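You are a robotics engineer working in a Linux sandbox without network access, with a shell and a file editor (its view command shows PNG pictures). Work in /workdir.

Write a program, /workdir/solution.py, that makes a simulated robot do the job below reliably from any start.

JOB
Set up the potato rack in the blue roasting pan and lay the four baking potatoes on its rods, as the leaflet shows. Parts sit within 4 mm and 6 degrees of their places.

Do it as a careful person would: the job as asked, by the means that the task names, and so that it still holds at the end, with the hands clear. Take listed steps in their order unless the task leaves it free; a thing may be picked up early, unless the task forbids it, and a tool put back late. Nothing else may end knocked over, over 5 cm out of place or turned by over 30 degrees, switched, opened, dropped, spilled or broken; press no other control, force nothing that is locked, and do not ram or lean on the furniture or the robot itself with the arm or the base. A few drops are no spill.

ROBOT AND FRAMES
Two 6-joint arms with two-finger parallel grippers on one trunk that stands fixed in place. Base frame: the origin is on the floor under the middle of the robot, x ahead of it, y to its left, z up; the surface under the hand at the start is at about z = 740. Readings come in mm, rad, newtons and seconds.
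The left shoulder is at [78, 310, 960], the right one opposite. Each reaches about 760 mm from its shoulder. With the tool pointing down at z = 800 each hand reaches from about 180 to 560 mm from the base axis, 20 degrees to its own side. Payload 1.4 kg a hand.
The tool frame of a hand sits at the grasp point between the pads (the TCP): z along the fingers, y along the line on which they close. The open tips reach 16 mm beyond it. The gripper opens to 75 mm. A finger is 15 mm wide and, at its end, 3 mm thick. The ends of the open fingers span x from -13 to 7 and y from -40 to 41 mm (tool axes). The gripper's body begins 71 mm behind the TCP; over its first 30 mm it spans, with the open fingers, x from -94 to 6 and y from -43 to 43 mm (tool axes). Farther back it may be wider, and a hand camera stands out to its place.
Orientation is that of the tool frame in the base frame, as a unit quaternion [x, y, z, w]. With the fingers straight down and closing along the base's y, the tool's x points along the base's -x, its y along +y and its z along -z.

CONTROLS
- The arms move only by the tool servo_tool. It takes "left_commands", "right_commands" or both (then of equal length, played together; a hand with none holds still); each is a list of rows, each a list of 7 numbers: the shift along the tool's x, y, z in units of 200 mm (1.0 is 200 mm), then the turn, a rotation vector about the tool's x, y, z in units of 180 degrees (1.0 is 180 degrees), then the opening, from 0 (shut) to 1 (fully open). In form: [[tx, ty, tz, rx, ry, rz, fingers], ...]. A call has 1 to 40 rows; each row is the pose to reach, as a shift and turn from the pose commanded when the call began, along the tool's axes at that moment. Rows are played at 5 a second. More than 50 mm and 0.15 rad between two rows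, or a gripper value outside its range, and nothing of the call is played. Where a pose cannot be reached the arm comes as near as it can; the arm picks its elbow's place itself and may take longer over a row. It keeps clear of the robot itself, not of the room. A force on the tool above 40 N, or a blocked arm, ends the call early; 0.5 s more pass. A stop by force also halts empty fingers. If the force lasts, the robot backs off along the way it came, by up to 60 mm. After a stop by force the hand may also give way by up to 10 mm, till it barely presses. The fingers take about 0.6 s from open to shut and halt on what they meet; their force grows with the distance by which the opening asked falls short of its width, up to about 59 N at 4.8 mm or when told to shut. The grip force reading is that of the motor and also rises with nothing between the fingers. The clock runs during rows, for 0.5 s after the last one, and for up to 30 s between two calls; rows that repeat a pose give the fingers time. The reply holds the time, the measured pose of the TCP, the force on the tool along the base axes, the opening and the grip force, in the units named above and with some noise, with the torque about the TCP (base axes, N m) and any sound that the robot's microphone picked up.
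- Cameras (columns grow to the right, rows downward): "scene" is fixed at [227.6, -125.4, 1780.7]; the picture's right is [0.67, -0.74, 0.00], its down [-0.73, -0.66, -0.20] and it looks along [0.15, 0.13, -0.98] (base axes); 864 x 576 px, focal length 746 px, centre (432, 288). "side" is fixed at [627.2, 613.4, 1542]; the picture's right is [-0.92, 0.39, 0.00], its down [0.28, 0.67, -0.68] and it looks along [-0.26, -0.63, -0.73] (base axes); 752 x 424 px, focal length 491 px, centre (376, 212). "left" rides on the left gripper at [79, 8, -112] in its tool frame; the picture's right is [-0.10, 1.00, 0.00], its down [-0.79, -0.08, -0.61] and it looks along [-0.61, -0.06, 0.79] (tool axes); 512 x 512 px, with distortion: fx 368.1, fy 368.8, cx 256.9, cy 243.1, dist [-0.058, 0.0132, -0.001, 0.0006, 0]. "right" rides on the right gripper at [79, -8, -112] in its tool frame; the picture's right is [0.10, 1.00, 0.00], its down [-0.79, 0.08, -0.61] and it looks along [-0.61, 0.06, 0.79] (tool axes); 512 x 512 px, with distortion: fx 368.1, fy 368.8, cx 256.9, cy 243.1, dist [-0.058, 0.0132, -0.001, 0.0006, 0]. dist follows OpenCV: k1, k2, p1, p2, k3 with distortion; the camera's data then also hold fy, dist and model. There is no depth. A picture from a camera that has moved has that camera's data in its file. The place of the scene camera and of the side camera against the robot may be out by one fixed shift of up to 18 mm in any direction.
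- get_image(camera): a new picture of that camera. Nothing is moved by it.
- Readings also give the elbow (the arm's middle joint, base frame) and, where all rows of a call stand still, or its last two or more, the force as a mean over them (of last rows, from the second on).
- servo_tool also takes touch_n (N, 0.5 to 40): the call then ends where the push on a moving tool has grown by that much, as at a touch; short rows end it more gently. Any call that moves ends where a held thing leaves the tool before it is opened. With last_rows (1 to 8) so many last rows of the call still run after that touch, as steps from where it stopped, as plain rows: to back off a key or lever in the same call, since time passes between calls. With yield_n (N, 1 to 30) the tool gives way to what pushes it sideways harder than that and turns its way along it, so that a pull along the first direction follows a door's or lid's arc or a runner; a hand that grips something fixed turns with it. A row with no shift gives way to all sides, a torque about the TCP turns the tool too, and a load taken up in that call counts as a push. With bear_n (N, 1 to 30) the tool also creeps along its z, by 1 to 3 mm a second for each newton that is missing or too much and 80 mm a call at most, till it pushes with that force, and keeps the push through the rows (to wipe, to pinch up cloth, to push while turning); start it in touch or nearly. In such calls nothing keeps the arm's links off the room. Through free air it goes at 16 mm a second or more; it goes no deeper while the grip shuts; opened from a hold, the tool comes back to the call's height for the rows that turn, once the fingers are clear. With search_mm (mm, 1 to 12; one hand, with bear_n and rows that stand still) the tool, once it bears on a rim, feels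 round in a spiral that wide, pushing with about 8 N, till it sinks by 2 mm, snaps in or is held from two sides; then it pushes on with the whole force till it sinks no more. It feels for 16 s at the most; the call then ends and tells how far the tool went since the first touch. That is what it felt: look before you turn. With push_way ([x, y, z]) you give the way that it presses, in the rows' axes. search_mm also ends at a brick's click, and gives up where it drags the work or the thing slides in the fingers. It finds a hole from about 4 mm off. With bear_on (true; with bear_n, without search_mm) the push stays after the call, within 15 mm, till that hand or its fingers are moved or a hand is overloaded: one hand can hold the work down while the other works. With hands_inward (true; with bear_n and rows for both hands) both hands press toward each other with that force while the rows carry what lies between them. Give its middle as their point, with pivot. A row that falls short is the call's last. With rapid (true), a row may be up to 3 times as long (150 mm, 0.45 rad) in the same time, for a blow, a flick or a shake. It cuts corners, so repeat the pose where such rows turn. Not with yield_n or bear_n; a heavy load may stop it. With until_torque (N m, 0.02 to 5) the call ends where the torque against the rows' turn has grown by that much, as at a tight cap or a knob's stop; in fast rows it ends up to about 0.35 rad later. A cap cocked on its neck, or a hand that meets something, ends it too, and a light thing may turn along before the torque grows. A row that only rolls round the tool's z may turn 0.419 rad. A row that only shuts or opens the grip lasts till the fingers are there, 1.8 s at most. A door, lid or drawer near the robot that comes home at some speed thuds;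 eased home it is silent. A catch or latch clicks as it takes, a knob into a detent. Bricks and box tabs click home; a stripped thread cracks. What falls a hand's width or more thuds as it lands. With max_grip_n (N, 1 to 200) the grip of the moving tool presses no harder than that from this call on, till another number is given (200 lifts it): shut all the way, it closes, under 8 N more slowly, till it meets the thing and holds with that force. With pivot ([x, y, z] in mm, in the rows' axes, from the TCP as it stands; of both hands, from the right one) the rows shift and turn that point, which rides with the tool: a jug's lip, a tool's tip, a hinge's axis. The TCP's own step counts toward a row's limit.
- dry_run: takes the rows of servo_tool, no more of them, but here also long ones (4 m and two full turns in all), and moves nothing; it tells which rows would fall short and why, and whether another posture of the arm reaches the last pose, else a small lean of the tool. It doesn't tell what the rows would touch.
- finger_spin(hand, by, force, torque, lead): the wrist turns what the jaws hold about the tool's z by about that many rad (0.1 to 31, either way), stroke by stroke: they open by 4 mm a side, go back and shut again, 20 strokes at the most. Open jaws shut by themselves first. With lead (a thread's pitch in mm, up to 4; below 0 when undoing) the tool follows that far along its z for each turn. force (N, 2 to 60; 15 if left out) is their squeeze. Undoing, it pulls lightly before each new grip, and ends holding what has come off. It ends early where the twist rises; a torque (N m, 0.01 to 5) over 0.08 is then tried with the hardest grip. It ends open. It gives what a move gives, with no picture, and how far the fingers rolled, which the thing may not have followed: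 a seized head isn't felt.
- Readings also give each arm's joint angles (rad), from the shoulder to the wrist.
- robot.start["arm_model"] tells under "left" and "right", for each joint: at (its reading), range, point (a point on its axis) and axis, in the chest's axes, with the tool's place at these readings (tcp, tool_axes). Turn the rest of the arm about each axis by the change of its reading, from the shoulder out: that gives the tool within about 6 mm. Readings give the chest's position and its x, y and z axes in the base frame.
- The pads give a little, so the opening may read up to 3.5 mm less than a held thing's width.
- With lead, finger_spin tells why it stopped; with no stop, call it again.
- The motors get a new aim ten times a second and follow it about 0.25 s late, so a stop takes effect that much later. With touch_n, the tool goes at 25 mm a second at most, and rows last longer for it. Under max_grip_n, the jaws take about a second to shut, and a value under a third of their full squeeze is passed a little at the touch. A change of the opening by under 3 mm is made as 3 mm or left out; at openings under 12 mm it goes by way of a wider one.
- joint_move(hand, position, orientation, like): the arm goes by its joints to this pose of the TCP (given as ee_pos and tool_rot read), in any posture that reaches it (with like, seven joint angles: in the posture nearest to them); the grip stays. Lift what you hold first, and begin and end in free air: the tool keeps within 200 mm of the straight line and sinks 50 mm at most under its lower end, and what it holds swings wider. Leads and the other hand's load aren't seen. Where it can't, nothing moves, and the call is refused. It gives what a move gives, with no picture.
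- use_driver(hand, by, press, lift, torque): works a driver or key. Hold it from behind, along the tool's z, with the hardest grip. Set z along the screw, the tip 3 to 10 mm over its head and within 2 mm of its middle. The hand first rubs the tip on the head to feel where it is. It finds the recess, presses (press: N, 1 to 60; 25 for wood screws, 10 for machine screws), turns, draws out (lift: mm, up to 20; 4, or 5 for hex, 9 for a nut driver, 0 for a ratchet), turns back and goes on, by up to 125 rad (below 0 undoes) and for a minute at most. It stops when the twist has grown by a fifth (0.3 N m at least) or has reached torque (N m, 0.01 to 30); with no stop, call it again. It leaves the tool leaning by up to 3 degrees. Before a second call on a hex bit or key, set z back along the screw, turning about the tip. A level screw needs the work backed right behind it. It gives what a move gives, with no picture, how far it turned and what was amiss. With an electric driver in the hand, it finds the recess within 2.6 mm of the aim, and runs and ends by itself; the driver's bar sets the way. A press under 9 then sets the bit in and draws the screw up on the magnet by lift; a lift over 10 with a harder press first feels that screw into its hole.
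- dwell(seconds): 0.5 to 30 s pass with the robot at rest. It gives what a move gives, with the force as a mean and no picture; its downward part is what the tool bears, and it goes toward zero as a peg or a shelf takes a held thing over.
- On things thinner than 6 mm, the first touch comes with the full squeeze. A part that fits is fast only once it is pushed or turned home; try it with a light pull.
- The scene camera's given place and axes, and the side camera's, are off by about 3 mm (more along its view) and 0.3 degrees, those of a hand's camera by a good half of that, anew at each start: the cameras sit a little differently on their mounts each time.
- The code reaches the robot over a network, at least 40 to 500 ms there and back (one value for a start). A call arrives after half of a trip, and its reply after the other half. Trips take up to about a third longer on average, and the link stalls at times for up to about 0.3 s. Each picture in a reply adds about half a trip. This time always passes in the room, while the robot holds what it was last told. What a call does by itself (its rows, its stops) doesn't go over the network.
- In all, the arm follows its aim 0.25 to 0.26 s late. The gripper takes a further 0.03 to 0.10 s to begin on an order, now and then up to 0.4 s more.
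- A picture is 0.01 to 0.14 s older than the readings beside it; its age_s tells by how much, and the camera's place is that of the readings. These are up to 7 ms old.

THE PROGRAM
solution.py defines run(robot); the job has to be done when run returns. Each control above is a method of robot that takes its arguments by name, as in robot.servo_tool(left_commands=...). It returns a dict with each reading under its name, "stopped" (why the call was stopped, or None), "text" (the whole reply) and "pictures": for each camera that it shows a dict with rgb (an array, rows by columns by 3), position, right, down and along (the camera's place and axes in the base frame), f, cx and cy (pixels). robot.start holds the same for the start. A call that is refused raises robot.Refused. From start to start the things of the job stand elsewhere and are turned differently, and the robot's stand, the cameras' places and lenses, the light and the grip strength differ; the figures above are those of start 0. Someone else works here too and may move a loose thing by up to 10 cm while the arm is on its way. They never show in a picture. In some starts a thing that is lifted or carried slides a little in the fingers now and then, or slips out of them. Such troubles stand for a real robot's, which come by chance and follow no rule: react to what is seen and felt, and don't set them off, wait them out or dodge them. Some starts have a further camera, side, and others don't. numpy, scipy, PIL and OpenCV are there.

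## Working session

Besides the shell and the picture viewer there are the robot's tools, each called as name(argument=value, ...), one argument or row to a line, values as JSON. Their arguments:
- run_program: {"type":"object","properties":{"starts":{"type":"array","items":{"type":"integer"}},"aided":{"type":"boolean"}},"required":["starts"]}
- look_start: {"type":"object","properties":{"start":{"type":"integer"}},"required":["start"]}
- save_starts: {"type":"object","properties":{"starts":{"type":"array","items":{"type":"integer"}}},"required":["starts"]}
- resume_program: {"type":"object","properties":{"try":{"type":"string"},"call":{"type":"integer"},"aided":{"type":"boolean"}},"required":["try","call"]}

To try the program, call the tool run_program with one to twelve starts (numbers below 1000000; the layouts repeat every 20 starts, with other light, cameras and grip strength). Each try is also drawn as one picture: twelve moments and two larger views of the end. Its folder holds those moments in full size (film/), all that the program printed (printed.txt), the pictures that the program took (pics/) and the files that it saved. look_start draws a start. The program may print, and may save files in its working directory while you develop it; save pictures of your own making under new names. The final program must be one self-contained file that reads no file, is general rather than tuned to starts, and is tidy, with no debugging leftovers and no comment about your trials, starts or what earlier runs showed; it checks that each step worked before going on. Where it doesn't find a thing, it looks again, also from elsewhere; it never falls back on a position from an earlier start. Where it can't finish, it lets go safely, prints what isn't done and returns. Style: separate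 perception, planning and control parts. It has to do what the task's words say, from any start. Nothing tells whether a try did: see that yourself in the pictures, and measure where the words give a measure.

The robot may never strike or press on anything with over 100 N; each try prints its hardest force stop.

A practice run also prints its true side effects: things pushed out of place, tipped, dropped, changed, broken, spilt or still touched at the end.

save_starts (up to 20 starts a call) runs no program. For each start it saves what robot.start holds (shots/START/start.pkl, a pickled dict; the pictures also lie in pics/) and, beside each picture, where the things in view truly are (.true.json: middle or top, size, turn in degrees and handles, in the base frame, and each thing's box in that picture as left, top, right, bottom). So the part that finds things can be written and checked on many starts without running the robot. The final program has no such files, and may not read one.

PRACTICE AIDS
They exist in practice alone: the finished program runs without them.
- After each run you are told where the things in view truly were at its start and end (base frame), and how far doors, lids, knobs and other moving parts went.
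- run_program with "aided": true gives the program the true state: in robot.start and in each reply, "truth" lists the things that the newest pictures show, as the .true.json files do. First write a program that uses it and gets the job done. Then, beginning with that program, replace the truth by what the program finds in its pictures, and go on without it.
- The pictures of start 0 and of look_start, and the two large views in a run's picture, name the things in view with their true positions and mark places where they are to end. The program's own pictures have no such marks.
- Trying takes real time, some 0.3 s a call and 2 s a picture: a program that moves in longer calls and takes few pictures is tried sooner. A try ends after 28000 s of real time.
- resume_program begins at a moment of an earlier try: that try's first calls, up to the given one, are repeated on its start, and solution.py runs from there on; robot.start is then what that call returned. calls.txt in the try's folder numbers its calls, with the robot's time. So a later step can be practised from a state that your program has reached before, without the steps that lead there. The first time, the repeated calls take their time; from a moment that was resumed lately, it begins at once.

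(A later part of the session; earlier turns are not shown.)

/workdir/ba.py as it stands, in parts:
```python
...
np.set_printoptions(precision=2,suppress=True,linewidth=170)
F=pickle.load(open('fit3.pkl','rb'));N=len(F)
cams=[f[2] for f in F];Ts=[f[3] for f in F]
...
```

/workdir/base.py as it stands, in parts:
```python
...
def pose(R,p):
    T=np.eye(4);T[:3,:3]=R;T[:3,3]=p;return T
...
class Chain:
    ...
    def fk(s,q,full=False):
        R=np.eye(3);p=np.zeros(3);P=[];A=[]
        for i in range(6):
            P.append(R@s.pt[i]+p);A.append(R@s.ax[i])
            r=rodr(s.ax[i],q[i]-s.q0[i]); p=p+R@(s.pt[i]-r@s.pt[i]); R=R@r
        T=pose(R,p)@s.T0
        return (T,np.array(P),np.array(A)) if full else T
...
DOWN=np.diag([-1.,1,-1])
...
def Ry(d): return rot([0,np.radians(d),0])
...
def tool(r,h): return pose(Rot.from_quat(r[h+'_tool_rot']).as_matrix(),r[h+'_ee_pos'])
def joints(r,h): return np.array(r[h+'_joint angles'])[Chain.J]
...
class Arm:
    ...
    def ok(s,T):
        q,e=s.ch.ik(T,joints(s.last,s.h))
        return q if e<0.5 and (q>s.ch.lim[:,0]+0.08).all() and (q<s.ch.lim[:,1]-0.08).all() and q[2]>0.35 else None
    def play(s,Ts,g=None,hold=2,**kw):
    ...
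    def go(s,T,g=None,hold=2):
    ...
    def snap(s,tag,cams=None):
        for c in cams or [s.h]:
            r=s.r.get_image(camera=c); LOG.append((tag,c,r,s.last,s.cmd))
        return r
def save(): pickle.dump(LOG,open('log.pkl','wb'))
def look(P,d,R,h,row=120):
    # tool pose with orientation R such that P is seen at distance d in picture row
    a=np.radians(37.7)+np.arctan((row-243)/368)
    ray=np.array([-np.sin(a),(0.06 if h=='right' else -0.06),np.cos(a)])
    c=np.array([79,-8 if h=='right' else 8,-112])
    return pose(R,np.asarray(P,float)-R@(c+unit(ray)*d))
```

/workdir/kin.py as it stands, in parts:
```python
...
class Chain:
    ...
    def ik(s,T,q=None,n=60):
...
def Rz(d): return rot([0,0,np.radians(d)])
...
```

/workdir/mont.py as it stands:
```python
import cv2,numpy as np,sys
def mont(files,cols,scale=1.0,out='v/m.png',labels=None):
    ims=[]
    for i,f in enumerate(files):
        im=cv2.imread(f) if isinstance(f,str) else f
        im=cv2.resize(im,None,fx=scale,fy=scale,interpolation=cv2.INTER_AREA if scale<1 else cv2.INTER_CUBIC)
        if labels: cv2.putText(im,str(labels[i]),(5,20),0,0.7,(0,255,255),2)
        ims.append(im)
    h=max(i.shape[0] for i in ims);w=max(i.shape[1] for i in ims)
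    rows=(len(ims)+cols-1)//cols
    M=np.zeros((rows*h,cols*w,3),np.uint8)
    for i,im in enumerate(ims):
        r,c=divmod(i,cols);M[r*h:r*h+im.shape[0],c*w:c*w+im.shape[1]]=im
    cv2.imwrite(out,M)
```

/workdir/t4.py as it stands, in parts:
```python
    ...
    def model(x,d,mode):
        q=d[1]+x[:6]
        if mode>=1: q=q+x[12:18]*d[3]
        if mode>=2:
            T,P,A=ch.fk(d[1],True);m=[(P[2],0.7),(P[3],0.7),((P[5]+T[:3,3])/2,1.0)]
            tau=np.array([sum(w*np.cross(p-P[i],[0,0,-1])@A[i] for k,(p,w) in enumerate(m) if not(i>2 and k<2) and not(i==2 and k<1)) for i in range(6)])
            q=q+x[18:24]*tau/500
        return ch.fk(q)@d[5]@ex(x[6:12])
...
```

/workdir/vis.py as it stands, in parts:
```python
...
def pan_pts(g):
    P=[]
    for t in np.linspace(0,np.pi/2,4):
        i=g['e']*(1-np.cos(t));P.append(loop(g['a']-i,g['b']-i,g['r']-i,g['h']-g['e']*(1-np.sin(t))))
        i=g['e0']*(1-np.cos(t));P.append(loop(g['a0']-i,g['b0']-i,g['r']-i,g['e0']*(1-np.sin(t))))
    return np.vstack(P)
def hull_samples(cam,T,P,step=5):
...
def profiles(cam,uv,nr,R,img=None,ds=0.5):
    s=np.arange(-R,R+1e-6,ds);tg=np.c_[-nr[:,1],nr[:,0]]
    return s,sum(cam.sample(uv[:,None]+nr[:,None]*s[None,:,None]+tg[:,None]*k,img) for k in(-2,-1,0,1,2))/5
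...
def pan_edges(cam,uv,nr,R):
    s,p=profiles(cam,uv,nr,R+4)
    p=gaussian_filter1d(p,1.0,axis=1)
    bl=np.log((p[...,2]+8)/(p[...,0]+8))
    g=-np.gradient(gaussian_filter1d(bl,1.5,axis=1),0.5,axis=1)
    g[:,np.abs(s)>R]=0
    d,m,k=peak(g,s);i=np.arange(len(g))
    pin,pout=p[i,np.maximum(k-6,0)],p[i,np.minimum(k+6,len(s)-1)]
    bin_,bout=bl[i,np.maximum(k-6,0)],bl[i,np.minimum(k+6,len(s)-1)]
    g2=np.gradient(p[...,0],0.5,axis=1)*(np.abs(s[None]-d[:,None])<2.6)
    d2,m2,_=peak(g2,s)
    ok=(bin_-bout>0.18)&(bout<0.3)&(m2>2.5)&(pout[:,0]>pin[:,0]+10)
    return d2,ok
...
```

View /workdir/v/a.png

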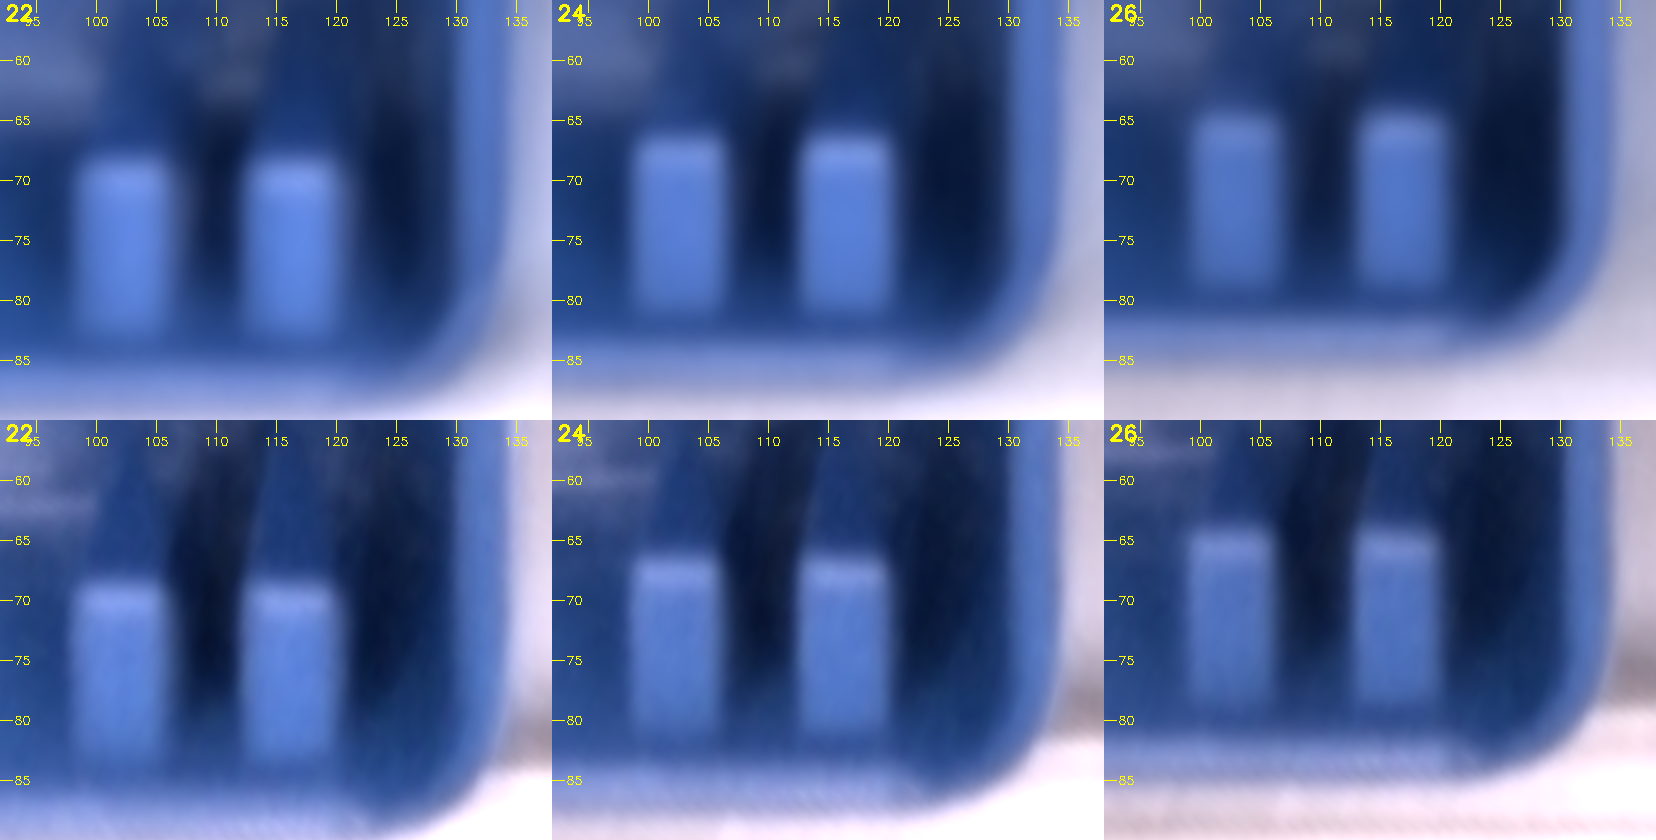

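View /workdir/v/b.png

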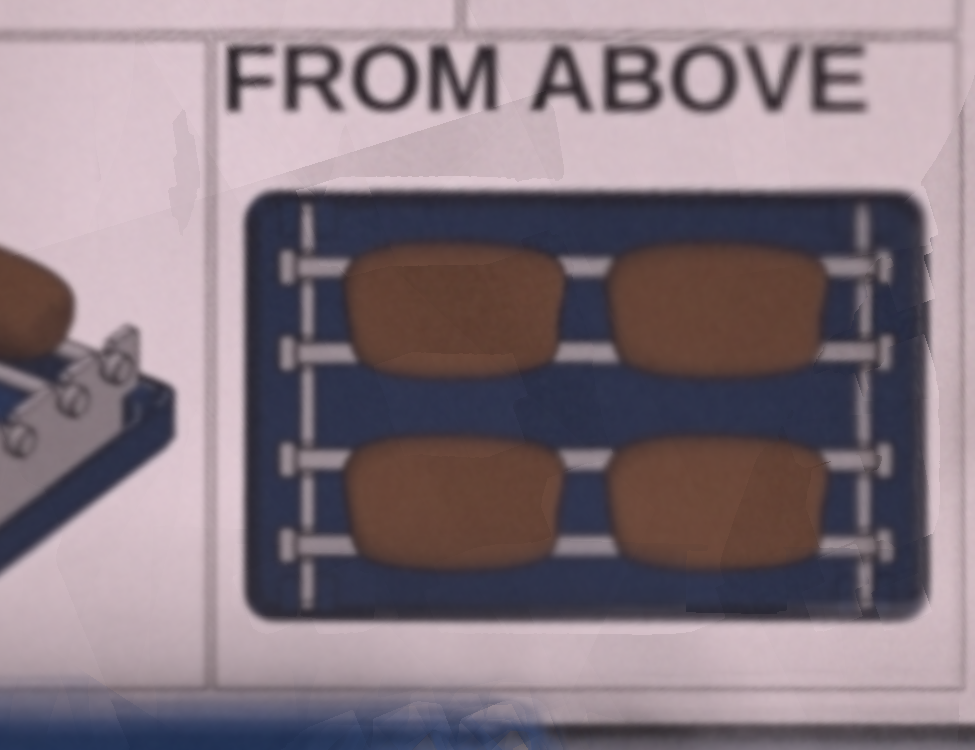

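```bash
cd /workdir; cat base.py > solution.py; cat >> solution.py <<'E'
def run(robot):
    D=[]
    for h,sg in(('right',-1),('left',1)):
        A=Arm(robot,h)
        A.go(pose(DOWN,[400,sg*300,900]))
        T=pose(Ry(-30)@DOWN,[560,sg*130,850]);A.go(T,hold=3)
        q0=A.ok(T)
        seq=[.3,.6,.9,1.2,1.5,1.8,2.1,2.4,2.1,1.8,1.5,1.2,.9,.6,.3,0,-.3,-.6,-.9,-1.2,-1.2,-1.2,2,-2,0]
        for k,a in enumerate(seq):
            u=q0+np.radians(a)*np.array([1,-1,1,-1,1,1])
            r=A.play([A.ch.fk(u)],hold=0 if h=='left' else 1)
            q=joints(r,h);print(h,r['time'],a,np.round(np.degrees(q-q0)*np.array([1,-1,1,-1,1,1]),2),r[h+'_contact_force'],r[h+'_ft_torque'])
        r=robot.dwell(seconds=10);q=joints(r,h);print('dwell',np.round(np.degrees(q-q0)*np.array([1,-1,1,-1,1,1]),2))
        A.go(pose(DOWN,[300,sg*420,950]))
E
```

```text
(no output)
```

run_program(
  starts=[5],
)

```text
start 5: the program ran to its end; ended at 84 s after 58 calls; force stops 0; side effects: none; picture: runs/004_start5/film.png
truly, at the start (base frame, mm): roasting pan middle [585.0, -50.0, 754.0], turned -90.0 degrees; notched plate middle [370.0, -16.0, 772.0], turned -89.0 degrees; notched plate middle [418.0, -16.0, 772.0], turned -89.0 degrees; rack rod middle [490.0, -261.0, 762.0], turned -2.0 degrees; rack rod middle [489.0, -294.0, 762.0], turned -2.0 degrees; rack rod middle [487.0, -327.0, 762.0], turned -2.0 degrees; rack rod middle [486.0, -360.0, 762.0], turned -2.0 degrees; baking potato middle [484.0, 140.0, 760.0], turned -6.0 degrees; baking potato middle [486.0, 238.0, 760.0], turned 175.0 degrees; baking potato middle [611.0, 150.0, 760.0], turned -178.0 degrees; baking potato middle [610.0, 228.0, 760.0], turned 7.0 degrees; spacer sleeve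 middle [430.0, -530.0, 761.0], turned -90.0 degrees; spacer sleeve middle [430.0, -600.0, 761.0], turned -90.0 degrees; ricing disc middle [530.0, -500.0, 761.0], turned -90.0 degrees; disc rest middle [530.0, -500.0, 750.0], turned -90.0 degrees; rod rest middle [488.0, -311.0, 751.0], turned -92.0 degrees
truly, at the end (base frame, mm): roasting pan middle [585.0, -50.0, 754.0], turned -90.0 degrees; notched plate middle [370.0, -16.0, 772.0], turned -89.0 degrees; notched plate middle [418.0, -16.0, 772.0], turned -89.0 degrees; rack rod middle [490.0, -261.0, 762.0], turned -2.0 degrees; rack rod middle [489.0, -294.0, 762.0], turned -2.0 degrees; rack rod middle [487.0, -327.0, 762.0], turned -2.0 degrees; rack rod middle [486.0, -360.0, 762.0], turned -2.0 degrees; baking potato middle [484.0, 140.0, 760.0], turned -6.0 degrees; baking potato middle [486.0, 238.0, 760.0], turned 175.0 degrees; baking potato middle [611.0, 150.0, 760.0], turned -178.0 degrees; baking potato middle [610.0, 228.0, 760.0], turned 7.0 degrees; spacer sleeve middle [430.0, -530.0, 761.0], turned -90.0 degrees; spacer sleeve middle [430.0, -600.0, 761.0], turned -90.0 degrees; rod rest middle [488.0, -311.0, 751.0], turned -92.0 degrees; ricing disc middle [530.0, -500.0, 761.0], turned -90.0 degrees; disc rest middle [530.0, -500.0, 750.0], turned -90.0 degrees
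]
right 28.3 2 [1.8  0.88 1.96 1.52 1.63 1.55] [1.4, -0.1, -1.3] [0.04, 0.0, 0.02]
right 29.3 -2 [-1.7  -0.66 -0.51 -0.77 -1.58 -1.32] [-3.3, -0.9, -0.5] [0.01, 0.01, -0.01]
right 30.3 0 [-0.27 -0.66 -0.45 -0.2  -0.15 -0.23] [2.2, 0.7, -0.3] [0.02, -0.01, -0.01]
dwell [-0.21 -0.66 -0.11 -0.2  -0.15 -0.23]
left 50.2 0.3 [ 0.14  0.87  0.67  0.41  0.02 -0.11] [-4.1, 1.8, -0.6] [-0.01, -0.03, -0.02]
left 51.0 0.6 [0.32 0.87 0.73 0.41 0.02 0.35] [-0.3, 1.2, -0.1] [0.03, 0.04, -0.07]
left 51.8 0.9 [0.6  0.93 0.73 0.59 0.42 0.7 ] [3.4, -0.7, 0.6] [-0.01, 0.08, -0.01]
left 52.6 1.2 [0.95 0.93 0.96 0.76 0.82 0.98] [3.2, -0.3, 0.7] [-0.01, 0.03, -0.03]
left 53.4 1.5 [1.12 0.93 1.13 1.1  0.82 0.98] [1.8, -0.7, 0.1] [-0.01, 0.02, -0.04]
left 54.2 1.8 [1.63 1.05 1.42 1.5  1.34 1.38] [2.8, -0.9, -0.7] [-0.01, 0.01, -0.08]
left 55.1 2.1 [1.92 1.05 1.42 1.5  1.8  1.79] [1.9, -0.6, 0.1] [-0.01, 0.0, -0.06]
left 55.9 2.4 [2.21 1.33 2.05 1.96 2.03 2.19] [2.4, -0.7, -0.7] [0.02, 0.03, -0.02]
left 56.7 2.1 [2.03 1.33 2.05 1.96 1.91 2.07] [1.7, -1.2, -0.7] [0.02, -0.03, -0.03]
left 57.5 1.8 [1.92 1.33 2.16 1.96 1.91 2.07] [1.5, -1.2, 0.4] [0.0, 0.01, 0.02]
left 58.3 1.5 [1.81 1.33 2.05 1.67 1.74 1.67] [-0.2, -0.9, -0.8] [-0.01, -0.05, 0.04]
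left 59.1 1.2 [1.52 1.33 2.05 1.79 1.74 1.38] [-0.1, 0.5, -0.1] [0.04, -0.01, 0.0]
left 60.0 0.9 [1.23 1.27 1.42 0.87 1.46 1.38] [-2.2, 0.3, -0.6] [0.04, -0.03, 0.0]
left 60.8 0.6 [0.83 1.27 1.36 0.87 0.94 0.87] [-2.6, -0.1, -0.1] [0.04, -0.02, 0.05]
left 61.6 0.3 [0.55 1.27 1.36 0.87 0.82 0.7 ] [-1.3, 0.3, 0.9] [0.01, 0.02, 0.02]
left 62.4 0 [0.32 1.16 1.36 0.76 0.65 0.18] [-2.6, -0.1, 0.8] [0.03, -0.02, 0.04]
left 63.2 -0.3 [ 0.03  0.76  0.96  0.41  0.25 -0.22] [-3.3, 0.5, -0.4] [-0.01, -0.02, 0.06]
left 64.0 -0.6 [-0.37  0.24  0.16 -0.33 -0.15 -0.33] [-4.6, 1.8, 0.4] [0.02, -0.01, 0.02]
left 64.8 -0.9 [-0.6   0.13  0.16 -0.22 -0.26 -0.45] [-1.5, 1.1, 0.6] [0.02, 0.01, 0.01]
left 65.6 -1.2 [-1.   -0.33 -0.36 -0.62 -0.78 -0.85] [-2.6, 1.2, 0.7] [-0.03, -0.03, 0.03]
left 66.5 -1.2 [-1.   -0.33 -0.36 -0.62 -0.78 -0.85] [-2.6, 1.8, 0.6] [-0.04, -0.01, 0.05]
left 67.3 -1.2 [-1.   -0.33 -0.36 -0.62 -0.78 -0.85] [-2.3, 1.1, -0.3] [0.04, 0.0, -0.01]
left 68.1 2 [1.81 0.64 1.76 1.67 1.63 1.79] [3.1, -2.0, -0.4] [0.0, 0.03, -0.04]
left 68.9 -2 [-1.69 -0.44 -0.47 -0.9  -1.47 -1.65] [-1.8, 1.4, -0.3] [-0.04, -0.03, 0.03]
left 69.7 0 [-0.37 -0.33  0.04 -0.1  -0.49 -0.33] [3.5, -0.3, -0.5] [0.01, 0.02, -0.04]
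dwell [-0.26 -0.33  0.16 -0.1  -0.49 -0.33]
```

```bash
cd /workdir; cat runs/004*/printed.txt | head -30
```

```text
right 6.0 0.3 [ 0.02  0.88  0.75 -0.2  -0.26  0.06] [-1.7, -0.7, 0.6] [0.02, -0.01, -0.02]
right 7.1 0.6 [0.42 0.88 0.75 0.31 0.25 0.34] [0.6, -0.7, -0.1] [0.01, 0.03, 0.02]
right 8.1 0.9 [0.71 0.88 0.7  0.72 0.42 0.46] [1.8, 0.7, 0.7] [0.0, 0.05, 0.01]
right 9.1 1.2 [0.99 0.88 1.15 1.12 0.83 0.74] [1.3, 0.4, 0.1] [0.02, 0.0, -0.03]
right 10.1 1.5 [1.22 0.88 1.15 1.12 1.05 0.97] [0.3, 0.5, -0.4] [-0.01, 0.02, 0.03]
right 11.1 1.8 [1.63 0.94 1.38 1.4  1.46 1.49] [1.7, 1.4, -0.2] [0.03, 0.0, 0.03]
right 12.1 2.1 [1.91 1.17 1.56 1.52 1.74 1.89] [3.6, 1.0, 0.4] [0.02, 0.04, -0.01]
right 13.1 2.4 [2.08 1.57 2.36 2.32 1.91 1.95] [3.6, 1.2, 0.1] [0.01, 0.04, 0.04]
right 14.1 2.1 [2.08 1.57 2.59 2.21 1.8  2.06] [-0.5, -0.1, -1.2] [-0.04, 0.04, 0.01]
right 15.2 1.8 [1.91 1.57 2.19 1.92 1.8  2.06] [0.2, 0.2, -1.2] [0.01, -0.02, -0.01]
right 16.2 1.5 [1.8  1.57 2.07 1.69 1.8  1.95] [-1.9, -0.6, -0.5] [0.01, -0.01, 0.0]
right 17.2 1.2 [1.68 1.57 2.07 1.69 1.74 1.49] [-1.9, 0.0, -0.8] [0.01, -0.01, -0.03]
right 18.2 0.9 [1.28 1.57 1.56 1.12 1.46 1.49] [-2.4, -0.5, -0.4] [0.02, -0.05, -0.04]
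right 19.2 0.6 [0.94 1.46 1.56 1.12 0.83 1.09] [-3.4, -0.6, -0.4] [0.03, -0.03, -0.03]
right 20.2 0.3 [0.71 1.46 1.56 1.12 0.83 0.86] [-1.3, -0.3, -0.9] [0.0, 0.04, 0.0]
right 21.2 0 [0.31 0.88 0.87 0.6  0.31 0.34] [-2.3, -0.2, -0.6] [0.01, 0.0, -0.06]
right 22.2 -0.3 [ 0.14  0.37  0.18 -0.09  0.14  0.29] [-4.5, -1.4, 0.1] [-0.03, -0.01, -0.03]
right 23.2 -0.6 [-0.27  0.37  0.18 -0.09 -0.26 -0.23] [0.3, 0.4, 0.4] [0.0, 0.03, -0.02]
right 24.3 -0.9 [-0.61 -0.03 -0.05 -0.37 -0.66 -0.63] [-2.9, -0.4, -0.4] [-0.02, -0.03, -0.05]
right 25.3 -1.2 [-0.78 -0.03 -0.05 -0.37 -0.78 -0.86] [-0.4, 0.1, 0.3] [-0.01, -0.01, -0.01]
right 26.3 -1.2 [-0.78 -0.03 -0.05 -0.37 -0.78 -0.86] [-0.6, 1.1, 0.4] [-0.04, 0.01, -0.01]
right 27.3 -1.2 [-0.9  -0.03 -0.05 -0.37 -0.78 -0.86] [0.0, -0.2, 0.9] [0.01, -0.03, -0.04]
right 28.3 2 [1.8  0.88 1.96 1.52 1.63 1.55] [1.4, -0.1, -1.3] [0.04, 0.0, 0.02]
right 29.3 -2 [-1.7  -0.66 -0.51 -0.77 -1.58 -1.32] [-3.3, -0.9, -0.5] [0.01, 0.01, -0.01]
right 30.3 0 [-0.27 -0.66 -0.45 -0.2  -0.15 -0.23] [2.2, 0.7, -0.3] [0.02, -0.01, -0.01]
dwell [-0.21 -0.66 -0.11 -0.2  -0.15 -0.23]
left 50.2 0.3 [ 0.14  0.87  0.67  0.41  0.02 -0.11] [-4.1, 1.8, -0.6] [-0.01, -0.03, -0.02]
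left 51.0 0.6 [0.32 0.87 0.73 0.41 0.02 0.35] [-0.3, 1.2, -0.1] [0.03, 0.04, -0.07]
left 51.8 0.9 [0.6  0.93 0.73 0.59 0.42 0.7 ] [3.4, -0.7, 0.6] [-0.01, 0.08, -0.01]
left 52.6 1.2 [0.95 0.93 0.96 0.76 0.82 0.98] [3.2, -0.3, 0.7] [-0.01, 0.03, -0.03]
```

```bash
cd /workdir
cat > t6.py <<'E'
from kin import *
st=pickle.load(open('shots/0/start.pkl','rb'))
C={h:Chain(st,h) for h in('left','right')}
def feas(h,p,R):
    q,e=C[h].ik(pose(R,p),[0.4,0.8,1.2,0.6,1.57,0]);ch=C[h]
    return e<0.5 and (q>ch.lim[:,0]+0.06).all() and (q<ch.lim[:,1]-0.06).all() and q[2]>0.45
def tab(name,h,p,yaw):
    o=[]
    for b in(0,10,20,30,40):
        for a in range(0,65,5):
            if feas(h,p,Ry(-a)@Rz(yaw)@Ry(-b)@DOWN): o.append((b,a));break
    print(name,h,p,'(b,min a)',o)
for p in([640,50,800],[640,-100,800],[564,50,800],[573,0,800]): tab('rod','right',p,90)
for p in([623,-152,820],[623,-48,820],[547,-152,820],[623,-52,820],[573,-52,820],[556,-110,820]): tab('potato','left',p,-90)
for p in([623,-2,820],[623,-102,820]): tab('potato','right',p,90)
for p in([611,100,765],[611,250,765],[610,328,765],[484,90,765]): print('pot pick',p,[b for b in range(0,50,5) if feas('left',p,Ry(-b)@DOWN)],[b for b in range(0,50,5) if feas('left',np.add(p,[0,0,60]),Ry(-b)@DOWN)])
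for h,p,yaw in(('left',[441,-179,790],-102),('left',[394,-168,790],-102),('left',[432,-146,790],-85),('left',[384,-150,790],-85),('right',[446,40,790],82),('right',[441,35,790],100),('left',[585,10,830],0),('right',[585,-60,830],0),('right',[540,-285,765],-18),('right',[516,-269,765],11)):
    print(h,p,[b for b in range(0,55,5) if feas(h,p,Rz(yaw)@Ry(-b)@DOWN)])
E
python3 t6.py
```

```text
rod right [640, 50, 800] (b,min a) [(0, 60), (10, 50), (20, 40), (30, 35), (40, 30)]
rod right [640, -100, 800] (b,min a) [(0, 30), (10, 25), (20, 20), (30, 20), (40, 15)]
rod right [564, 50, 800] (b,min a) [(0, 40), (10, 30), (20, 20), (30, 15), (40, 10)]
rod right [573, 0, 800] (b,min a) [(0, 30), (10, 20), (20, 15), (30, 10), (40, 5)]
potato left [623, -152, 820] (b,min a) [(30, 55), (40, 45)]
potato left [623, -48, 820] (b,min a) [(0, 55), (10, 45), (20, 35), (30, 30), (40, 25)]
potato left [547, -152, 820] (b,min a) [(10, 55), (20, 40), (30, 30), (40, 20)]
potato left [623, -52, 820] (b,min a) [(0, 55), (10, 45), (20, 35), (30, 30), (40, 25)]
potato left [573, -52, 820] (b,min a) [(0, 40), (10, 30), (20, 25), (30, 15), (40, 10)]
potato left [556, -110, 820] (b,min a) [(0, 55), (10, 40), (20, 30), (30, 25), (40, 15)]
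potato right [623, -2, 820] (b,min a) [(0, 40), (10, 35), (20, 30), (30, 25), (40, 20)]
potato right [623, -102, 820] (b,min a) [(0, 25), (10, 20), (20, 15), (30, 15), (40, 10)]
pot pick [611, 100, 765] [25, 30, 35, 40, 45] [30, 35, 40, 45]
pot pick [611, 250, 765] [20, 25, 30, 35, 40, 45] [20, 25, 30, 35, 40, 45]
pot pick [610, 328, 765] [20, 25, 30, 35, 40, 45] [20, 25, 30, 35, 40, 45]
pot pick [484, 90, 765] [0, 5, 10, 15, 20, 25, 30, 35, 40, 45] [0, 5, 10, 15, 20, 25, 30, 35, 40, 45]
left [441, -179, 790] [45, 50]
left [394, -168, 790] [30, 35, 40, 45, 50]
left [432, -146, 790] [30, 35, 40, 45, 50]
left [384, -150, 790] [20, 25, 30, 35, 40, 45, 50]
right [446, 40, 790] [10, 15, 20, 25, 30, 35, 40, 45, 50]
right [441, 35, 790] [5, 10, 15, 20, 25, 30, 35, 40, 45, 50]
left [585, 10, 830] [35, 40, 45, 50]
right [585, -60, 830] [25, 30, 35, 40, 45, 50]
right [540, -285, 765] [0, 5, 10, 15, 20, 25, 30, 35, 40, 45, 50]
right [516, -269, 765] [0, 5, 10, 15, 20, 25, 30, 35, 40, 45, 50]
```

```bash
cd /workdir
sed -e 's/^F=pickle.load/import vis\n&/' ba.py > ba2.py
python3 - <<'E'
s=open('vis.py').read()
s=s.replace("g2=np.gradient(p[...,0],0.5,axis=1)*","_,pl=profiles(cam,uv,nr,R+4,(cam.img/255)**GAM*255);pl=gaussian_filter1d(pl,1.0,axis=1)\n    g2=np.gradient(pl[...,0],0.5,axis=1)*").replace("(m2>2.5)","(m2>1.0)").replace("OFF=0.5","OFF=0.5\nGAM=2.2")
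open('vis.py','w').write(s)
E
python3 ba.py | sed -n '2,9p'
cat > t7.py <<'E'
from vis import *
np.set_printoptions(precision=0,suppress=True,linewidth=170)
F,geo,pl=pickle.load(open('ba3.pkl','rb'))
for i in(3,25):
  t,c,cam,T,_,_=F[i]
  a,b,t,uv,nr=hull_samples(cam,T,pan_pts(geo),4)
  s,p=profiles(cam,uv,nr,5,ds=1)
  for sel in(p[:,-1,0]>190,(p[:,-1,0]>110)&(p[:,-1,0]<170)):
    print(sel.sum(),s);print(np.median(p[sel],0).T)
E
python3 t7.py
```

```text
0 0.237 0.231 [103.52   0.58  -0.01] -0.78 {'a': 85.0, 'b': 135.0, 'h': 28.0, 'r': 12.79, 'e': 1.89, 'e0': 7.56, 'a0': 83.74, 'b0': 134.13}
1 0.235 0.222 [103.62   0.58  -0.01] -0.75 {'a': 85.0, 'b': 135.0, 'h': 28.0, 'r': 12.1, 'e': 1.84, 'e0': 7.19, 'a0': 83.67, 'b0': 133.93}
2 0.233 0.221 [103.59   0.58  -0.01] -0.7 {'a': 85.0, 'b': 135.0, 'h': 28.0, 'r': 12.04, 'e': 1.9, 'e0': 7.1, 'a0': 83.67, 'b0': 133.91}
3 0.153 0.212 [103.66   0.58  -0.  ] -0.69 {'a': 85.0, 'b': 135.0, 'h': 28.0, 'r': 12.19, 'e': 2.17, 'e0': 6.86, 'a0': 83.73, 'b0': 133.89}
4 0.138 0.208 [103.69   0.58  -0.  ] -0.7 {'a': 85.0, 'b': 135.0, 'h': 28.0, 'r': 12.26, 'e': 2.27, 'e0': 6.7, 'a0': 83.75, 'b0': 133.87}
5 0.132 0.206 [103.7    0.58  -0.  ] -0.71 {'a': 85.0, 'b': 135.0, 'h': 28.0, 'r': 12.28, 'e': 2.37, 'e0': 6.54, 'a0': 83.75, 'b0': 133.85}
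6 0.125 0.206 [103.71   0.58  -0.  ] -0.72 {'a': 85.0, 'b': 135.0, 'h': 28.0, 'r': 12.29, 'e': 2.41, 'e0': 6.44, 'a0': 83.75, 'b0': 133.84}
7 0.122 0.205 [103.71   0.58  -0.  ] -0.72 {'a': 85.0, 'b': 135.0, 'h': 28.0, 'r': 12.29, 'e': 2.4, 'e0': 6.4, 'a0': 83.76, 'b0': 133.83}
2 [-5. -4. -3. -2. -1.  0.  1.  2.  3.  4.  5.]
[[ 19.  21.  39.  76. 124. 160. 180. 193. 194. 187. 195.]
 [ 33.  33.  46.  77. 118. 147. 163. 174. 175. 168. 176.]
 [ 60.  61.  74. 104. 139. 162. 173. 183. 182. 175. 184.]]
124 [-5. -4. -3. -2. -1.  0.  1.  2.  3.  4.  5.]
[[ 50.  59.  66.  78.  98. 123. 133. 137. 139. 136. 129.]
 [ 65.  74.  75.  83.  97. 116. 121. 123. 126. 121. 117.]
 [104. 114. 113. 114. 122. 133. 134. 132. 134. 128. 125.]]
0 [-5. -4. -3. -2. -1.  0.  1.  2.  3.  4.  5.]
[[nan nan nan nan nan nan nan nan nan nan nan]
 [nan nan nan nan nan nan nan nan nan nan nan]
 [nan nan nan nan nan nan nan nan nan nan nan]]
123 [-5. -4. -3. -2. -1.  0.  1.  2.  3.  4.  5.]
[[ 28.  38.  53.  66.  79.  95. 101. 105. 128. 139. 141.]
 [ 53.  59.  71.  82.  87. 100. 105. 109. 127. 138. 141.]
 [101. 107. 116. 126. 121. 125. 127. 128. 142. 153. 157.]]
numpy/_core/fromnumeric.py:3860: RuntimeWarning: Mean of empty slice.
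  return _methods._mean(a, axis=axis, dtype=dtype,
numpy/_core/_methods.py:136: RuntimeWarning: invalid value encountered in divide
  ret = um.true_divide(
```

```bash
cd /workdir; sed -i 's|(cam.img/255)\*\*GAM\*255)|((cam.img@np.float32([.299,.587,.114]))/255)**GAM*255)|' vis.py; python3 ba.py | sed -n '9p'; cp ba3.pkl ba3_y.pkl; python3 t4.py | grep -A2 rms
```

```text
7 0.149 0.205 [103.55   0.59  -0.  ] -0.89 {'a': 85.0, 'b': 135.0, 'h': 28.0, 'r': 12.29, 'e': 2.12, 'e0': 6.78, 'a0': 84.05, 'b0': 133.94}
right 0 rms [0.84 1.11 1.13 0.12 0.15 0.15] 
  off [-0.43 -0.39  0.85 -1.06 -1.31  1.39] mount [ 0.12  1.27 -0.62] [-0.2  -0.01 -0.01] 
  back [0. 0. 0. 0. 0. 0.] sag [0. 0. 0. 0. 0. 0.]
right 1 rms [0.83 0.72 1.05 0.11 0.16 0.07] 
  off [-0.48 -0.3   0.9  -1.14 -1.32  1.35] mount [ 0.33  1.73 -1.25] [-0.26 -0.01 -0.02] 
  back [-0.12 -0.01 -0.09 -0.06 -0.08 -0.04] sag [0. 0. 0. 0. 0. 0.]
right 2 rms [0.79 0.74 0.95 0.11 0.15 0.07] 
  off [-0.48 -1.2   0.64 -1.13 -1.35  1.36] mount [ 0.25  1.38 -0.77] [-0.22 -0.03 -0.04] 
  back [-0.12 -0.06 -0.07 -0.06 -0.07 -0.04] sag [-0.    0.48  0.32  0.28  0.68 -0.01]
--
left 0 rms [1.35 1.62 1.25 0.15 0.13 0.23] 
  off [-0.13  1.75 -1.89  2.71  0.86 -0.38] mount [1.1  1.69 1.43] [-0.   -0.02 -0.07] 
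  back [0. 0. 0. 0. 0. 0.] sag [0. 0. 0. 0. 0. 0.]
left 1 rms [0.78 1.28 0.86 0.13 0.1  0.15] 
  off [-0.12  2.04 -2.01  2.72  0.9  -0.42] mount [0.56 2.4  0.49] [-0.08 -0.06 -0.08] 
  back [-0.2  -0.14 -0.04 -0.12 -0.03 -0.07] sag [0. 0. 0. 0. 0. 0.]
left 2 rms [0.72 1.24 0.59 0.14 0.1  0.15] 
  off [-0.13  2.95 -3.01  2.55  0.89 -0.43] mount [0.51 2.74 0.2 ] [-0.07 -0.04 -0.06] 
  back [-0.2  -0.09 -0.04 -0.05 -0.05 -0.06] sag [ 0.   -0.53  1.13  0.83 -1.35 -0.1 ]
```

```bash
cd /workdir; sed -i 's|((cam.img@np.float32(\[.299,.587,.114\]))/255)\*\*GAM\*255)|(cam.img/255)**GAM*255)|' vis.py; cat base.py > solution.py; cat >> solution.py <<'E'
def run(robot):
    rng=np.random.default_rng(2)
    pc=np.array([518,-1,754.])
    for h,sg in(('right',-1),('left',1)):
        A=Arm(robot,h)
        A.go(pose(DOWN,[330,sg*330,950]))
        jobs=[('pan',pc,10,(240,330),(-10,70),(0,20),(100,140),850)]
        if h=='right': jobs+=[('holder',[357,-48,775],10,(160,260),(-10,110),(-5,40),(90,150),835),('face',[333,-48,785],3,(150,220),(0,10),(35,50),(120,160),815),('rest',[486,-283,760],10,(160,300),(-60,100),(-5,30),(90,170),805)]
        else: jobs+=[('pot',[434,190,760],16,(130,200),(-70,110),(-5,45),(90,140),812),('pot2',[436,288,760],8,(130,200),(-70,110),(-5,45),(90,140),812)]
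        for name,P,N,dr,yr,tr,rr,zmin in jobs:
            n=0;Ts=[]
            for _ in range(5000):
                yaw=rng.uniform(*yr);R=Rz(-sg*yaw)@Ry(-rng.uniform(*tr))@DOWN
                T=look(P,rng.uniform(*dr),R,h,rng.uniform(*rr))
                cam=(T@[79,0,-112,1])
                if T[2,3]<zmin or cam[2]<850 or cam[0]<130 or T[0,3]>pc[0]+50 or A.ok(T) is None: continue
                Ts.append((yaw,T));n+=1
                if n==N: break
            up=A.cmd.copy();up[2,3]=max(up[2,3],880);A.go(up)
            for n,(y,T) in enumerate(sorted(Ts,key=lambda t:t[0])):
                if n==0:
                    up=T.copy();up[2,3]=max(up[2,3],880);A.go(up)
                A.go(T,g=1.0,hold=3); A.snap(name)
        up=A.cmd.copy();up[2,3]=max(up[2,3],880);A.go(up)
        A.go(pose(DOWN,[300,sg*420,950]))
    A.snap('end',['scene','side'])
    save()
E
```

```text
(no output)
```

run_program(
  starts=[16],
  aided=true,
)

```text
start 16: the program ran to its end; ended at 168 s after 156 calls; force stops 0; side effects: none; picture: runs/005_start16/film.png
truly, at the start (base frame, mm): roasting pan middle [518.0, -1.0, 754.0], turned -89.0 degrees; notched plate middle [333.0, -48.0, 772.0], turned -91.0 degrees; notched plate middle [381.0, -49.0, 772.0], turned -91.0 degrees; rack rod middle [485.0, -233.0, 762.0], turned 1.0 degrees; rack rod middle [485.0, -266.0, 762.0], turned 1.0 degrees; rack rod middle [486.0, -299.0, 762.0], turned 1.0 degrees; rack rod middle [487.0, -332.0, 762.0], turned 1.0 degrees; baking potato middle [434.0, 190.0, 760.0], turned -6.0 degrees; baking potato middle [436.0, 288.0, 760.0], turned 175.0 degrees; baking potato middle [561.0, 200.0, 760.0], turned -178.0 degrees; baking potato middle [560.0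, 278.0, 760.0], turned 7.0 degrees; spacer sleeve middle [380.0, -480.0, 761.0], turned -90.0 degrees; spacer sleeve middle [380.0, -550.0, 761.0], turned -90.0 degrees; ricing disc middle [480.0, -450.0, 761.0], turned -90.0 degrees; disc rest middle [480.0, -450.0, 750.0], turned -90.0 degrees; press plunger middle [480.0, -550.0, 797.0], turned -90.0 degrees
truly, at the end (base frame, mm): roasting pan middle [518.0, -1.0, 754.0], turned -89.0 degrees; notched plate middle [333.0, -48.0, 772.0], turned -91.0 degrees; notched plate middle [381.0, -49.0, 772.0], turned -91.0 degrees; rack rod middle [485.0, -233.0, 762.0], turned 1.0 degrees; rack rod middle [485.0, -266.0, 762.0], turned 1.0 degrees; rack rod middle [486.0, -299.0, 762.0], turned 1.0 degrees; rack rod middle [487.0, -332.0, 762.0], turned 1.0 degrees; baking potato middle [434.0, 190.0, 760.0], turned -6.0 degrees; baking potato middle [436.0, 288.0, 760.0], turned 175.0 degrees; baking potato middle [561.0, 200.0, 760.0], turned -178.0 degrees; baking potato middle [560.0, 278.0, 760.0], turned 7.0 degrees; spacer sleeve middle [380.0, -480.0, 761.0], turned -90.0 degrees; spacer sleeve middle [380.0, -550.0, 761.0], turned -90.0 degrees; ricing disc middle [480.0, -450.0, 761.0], turned -90.0 degrees; disc rest middle [480.0, -450.0, 750.0], turned -90.0 degrees; press plunger middle [480.0, -550.0, 797.0], turned -90.0 degrees
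STOP None time: 50.9
left_ee_pos: [267.0, 457.6, 955.2]
left_tool_rot: [-0.002, 1.0, 0.003, -0.002]
left_contact_force: [1.3, 0.6, 0.3]
left_ft_torque: [0.02, 0.03, 0.02]
left_gripper_width: 75.0
left_grip_force: 0.0
left_joint angles: [-0.557, 0.098, 0.0, 1.822, 1.222, 1.58, -0.553]
left_elbow: [98.9, 324.1,
```

```bash
cd /workdir; cat > t8.py <<'E'
from vis import *
from mont import *
np.set_printoptions(precision=2,suppress=True,linewidth=170)
st=pickle.load(open('shots/16/start.pkl','rb'))
L=pickle.load(open('runs/005_start16/log.pkl','rb'))
ims=[]
for i,(t,c,r,last,cmd) in enumerate(L[:-2]):
    if 'short' in last['text']: print(i,t,last['text'][-700:])
    if np.abs((tool(last,c)-cmd)[:3,3]).max()>11: print(i,t,(tool(last,c)-cmd)[:3,3])
    ims.append(r['pictures'][c]['rgb'][:380,:,::-1].copy())
k=[10,12,15,18,20,21,22,23,26,29,32,50]
mont([ims[i] for i in k],4,1.0,'v/a.png',k)
E
python3 t8.py
```

```text
20 face ngles: [-0.557, 0.098, 0.0, 1.822, 1.222, 1.58, -0.553]
left_elbow: [98.9, 324.1, 1223.1]
right_ee_pos: [274.0, -54.5, 857.3]
right_tool_rot: [-0.036, 0.917, 0.02, 0.397]
right_contact_force: [0.3, 0.5, 1.4]
right_ft_torque: [-0.03, 0.02, 0.05]
right_gripper_width: 75.0
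right_grip_force: 0.1
right_joint angles: [1.091, 0.045, 0.0, 2.435, 0.14, 2.232, 0.827]
right_elbow: [75.1, -272.0, 1224.2]
right hand out of reach, approached as far as the arm can: row 2 (row 2: the arm would meet the robot's body; short by 14.0 mm and 0.0 rad)
right joints allow a turn about the tool's z of: [1.222, -1.745]
chest position: [-0.1, -0.2, 959.9]
chest axes: [[1.0, 0.0, 0.0], [0.0, 1.0, 0.0], [0.0, 0.0, 1.0]]
40 pan [ -3.36   2.15 -12.34]
42 pan [ 1.74  0.48 11.57]
```

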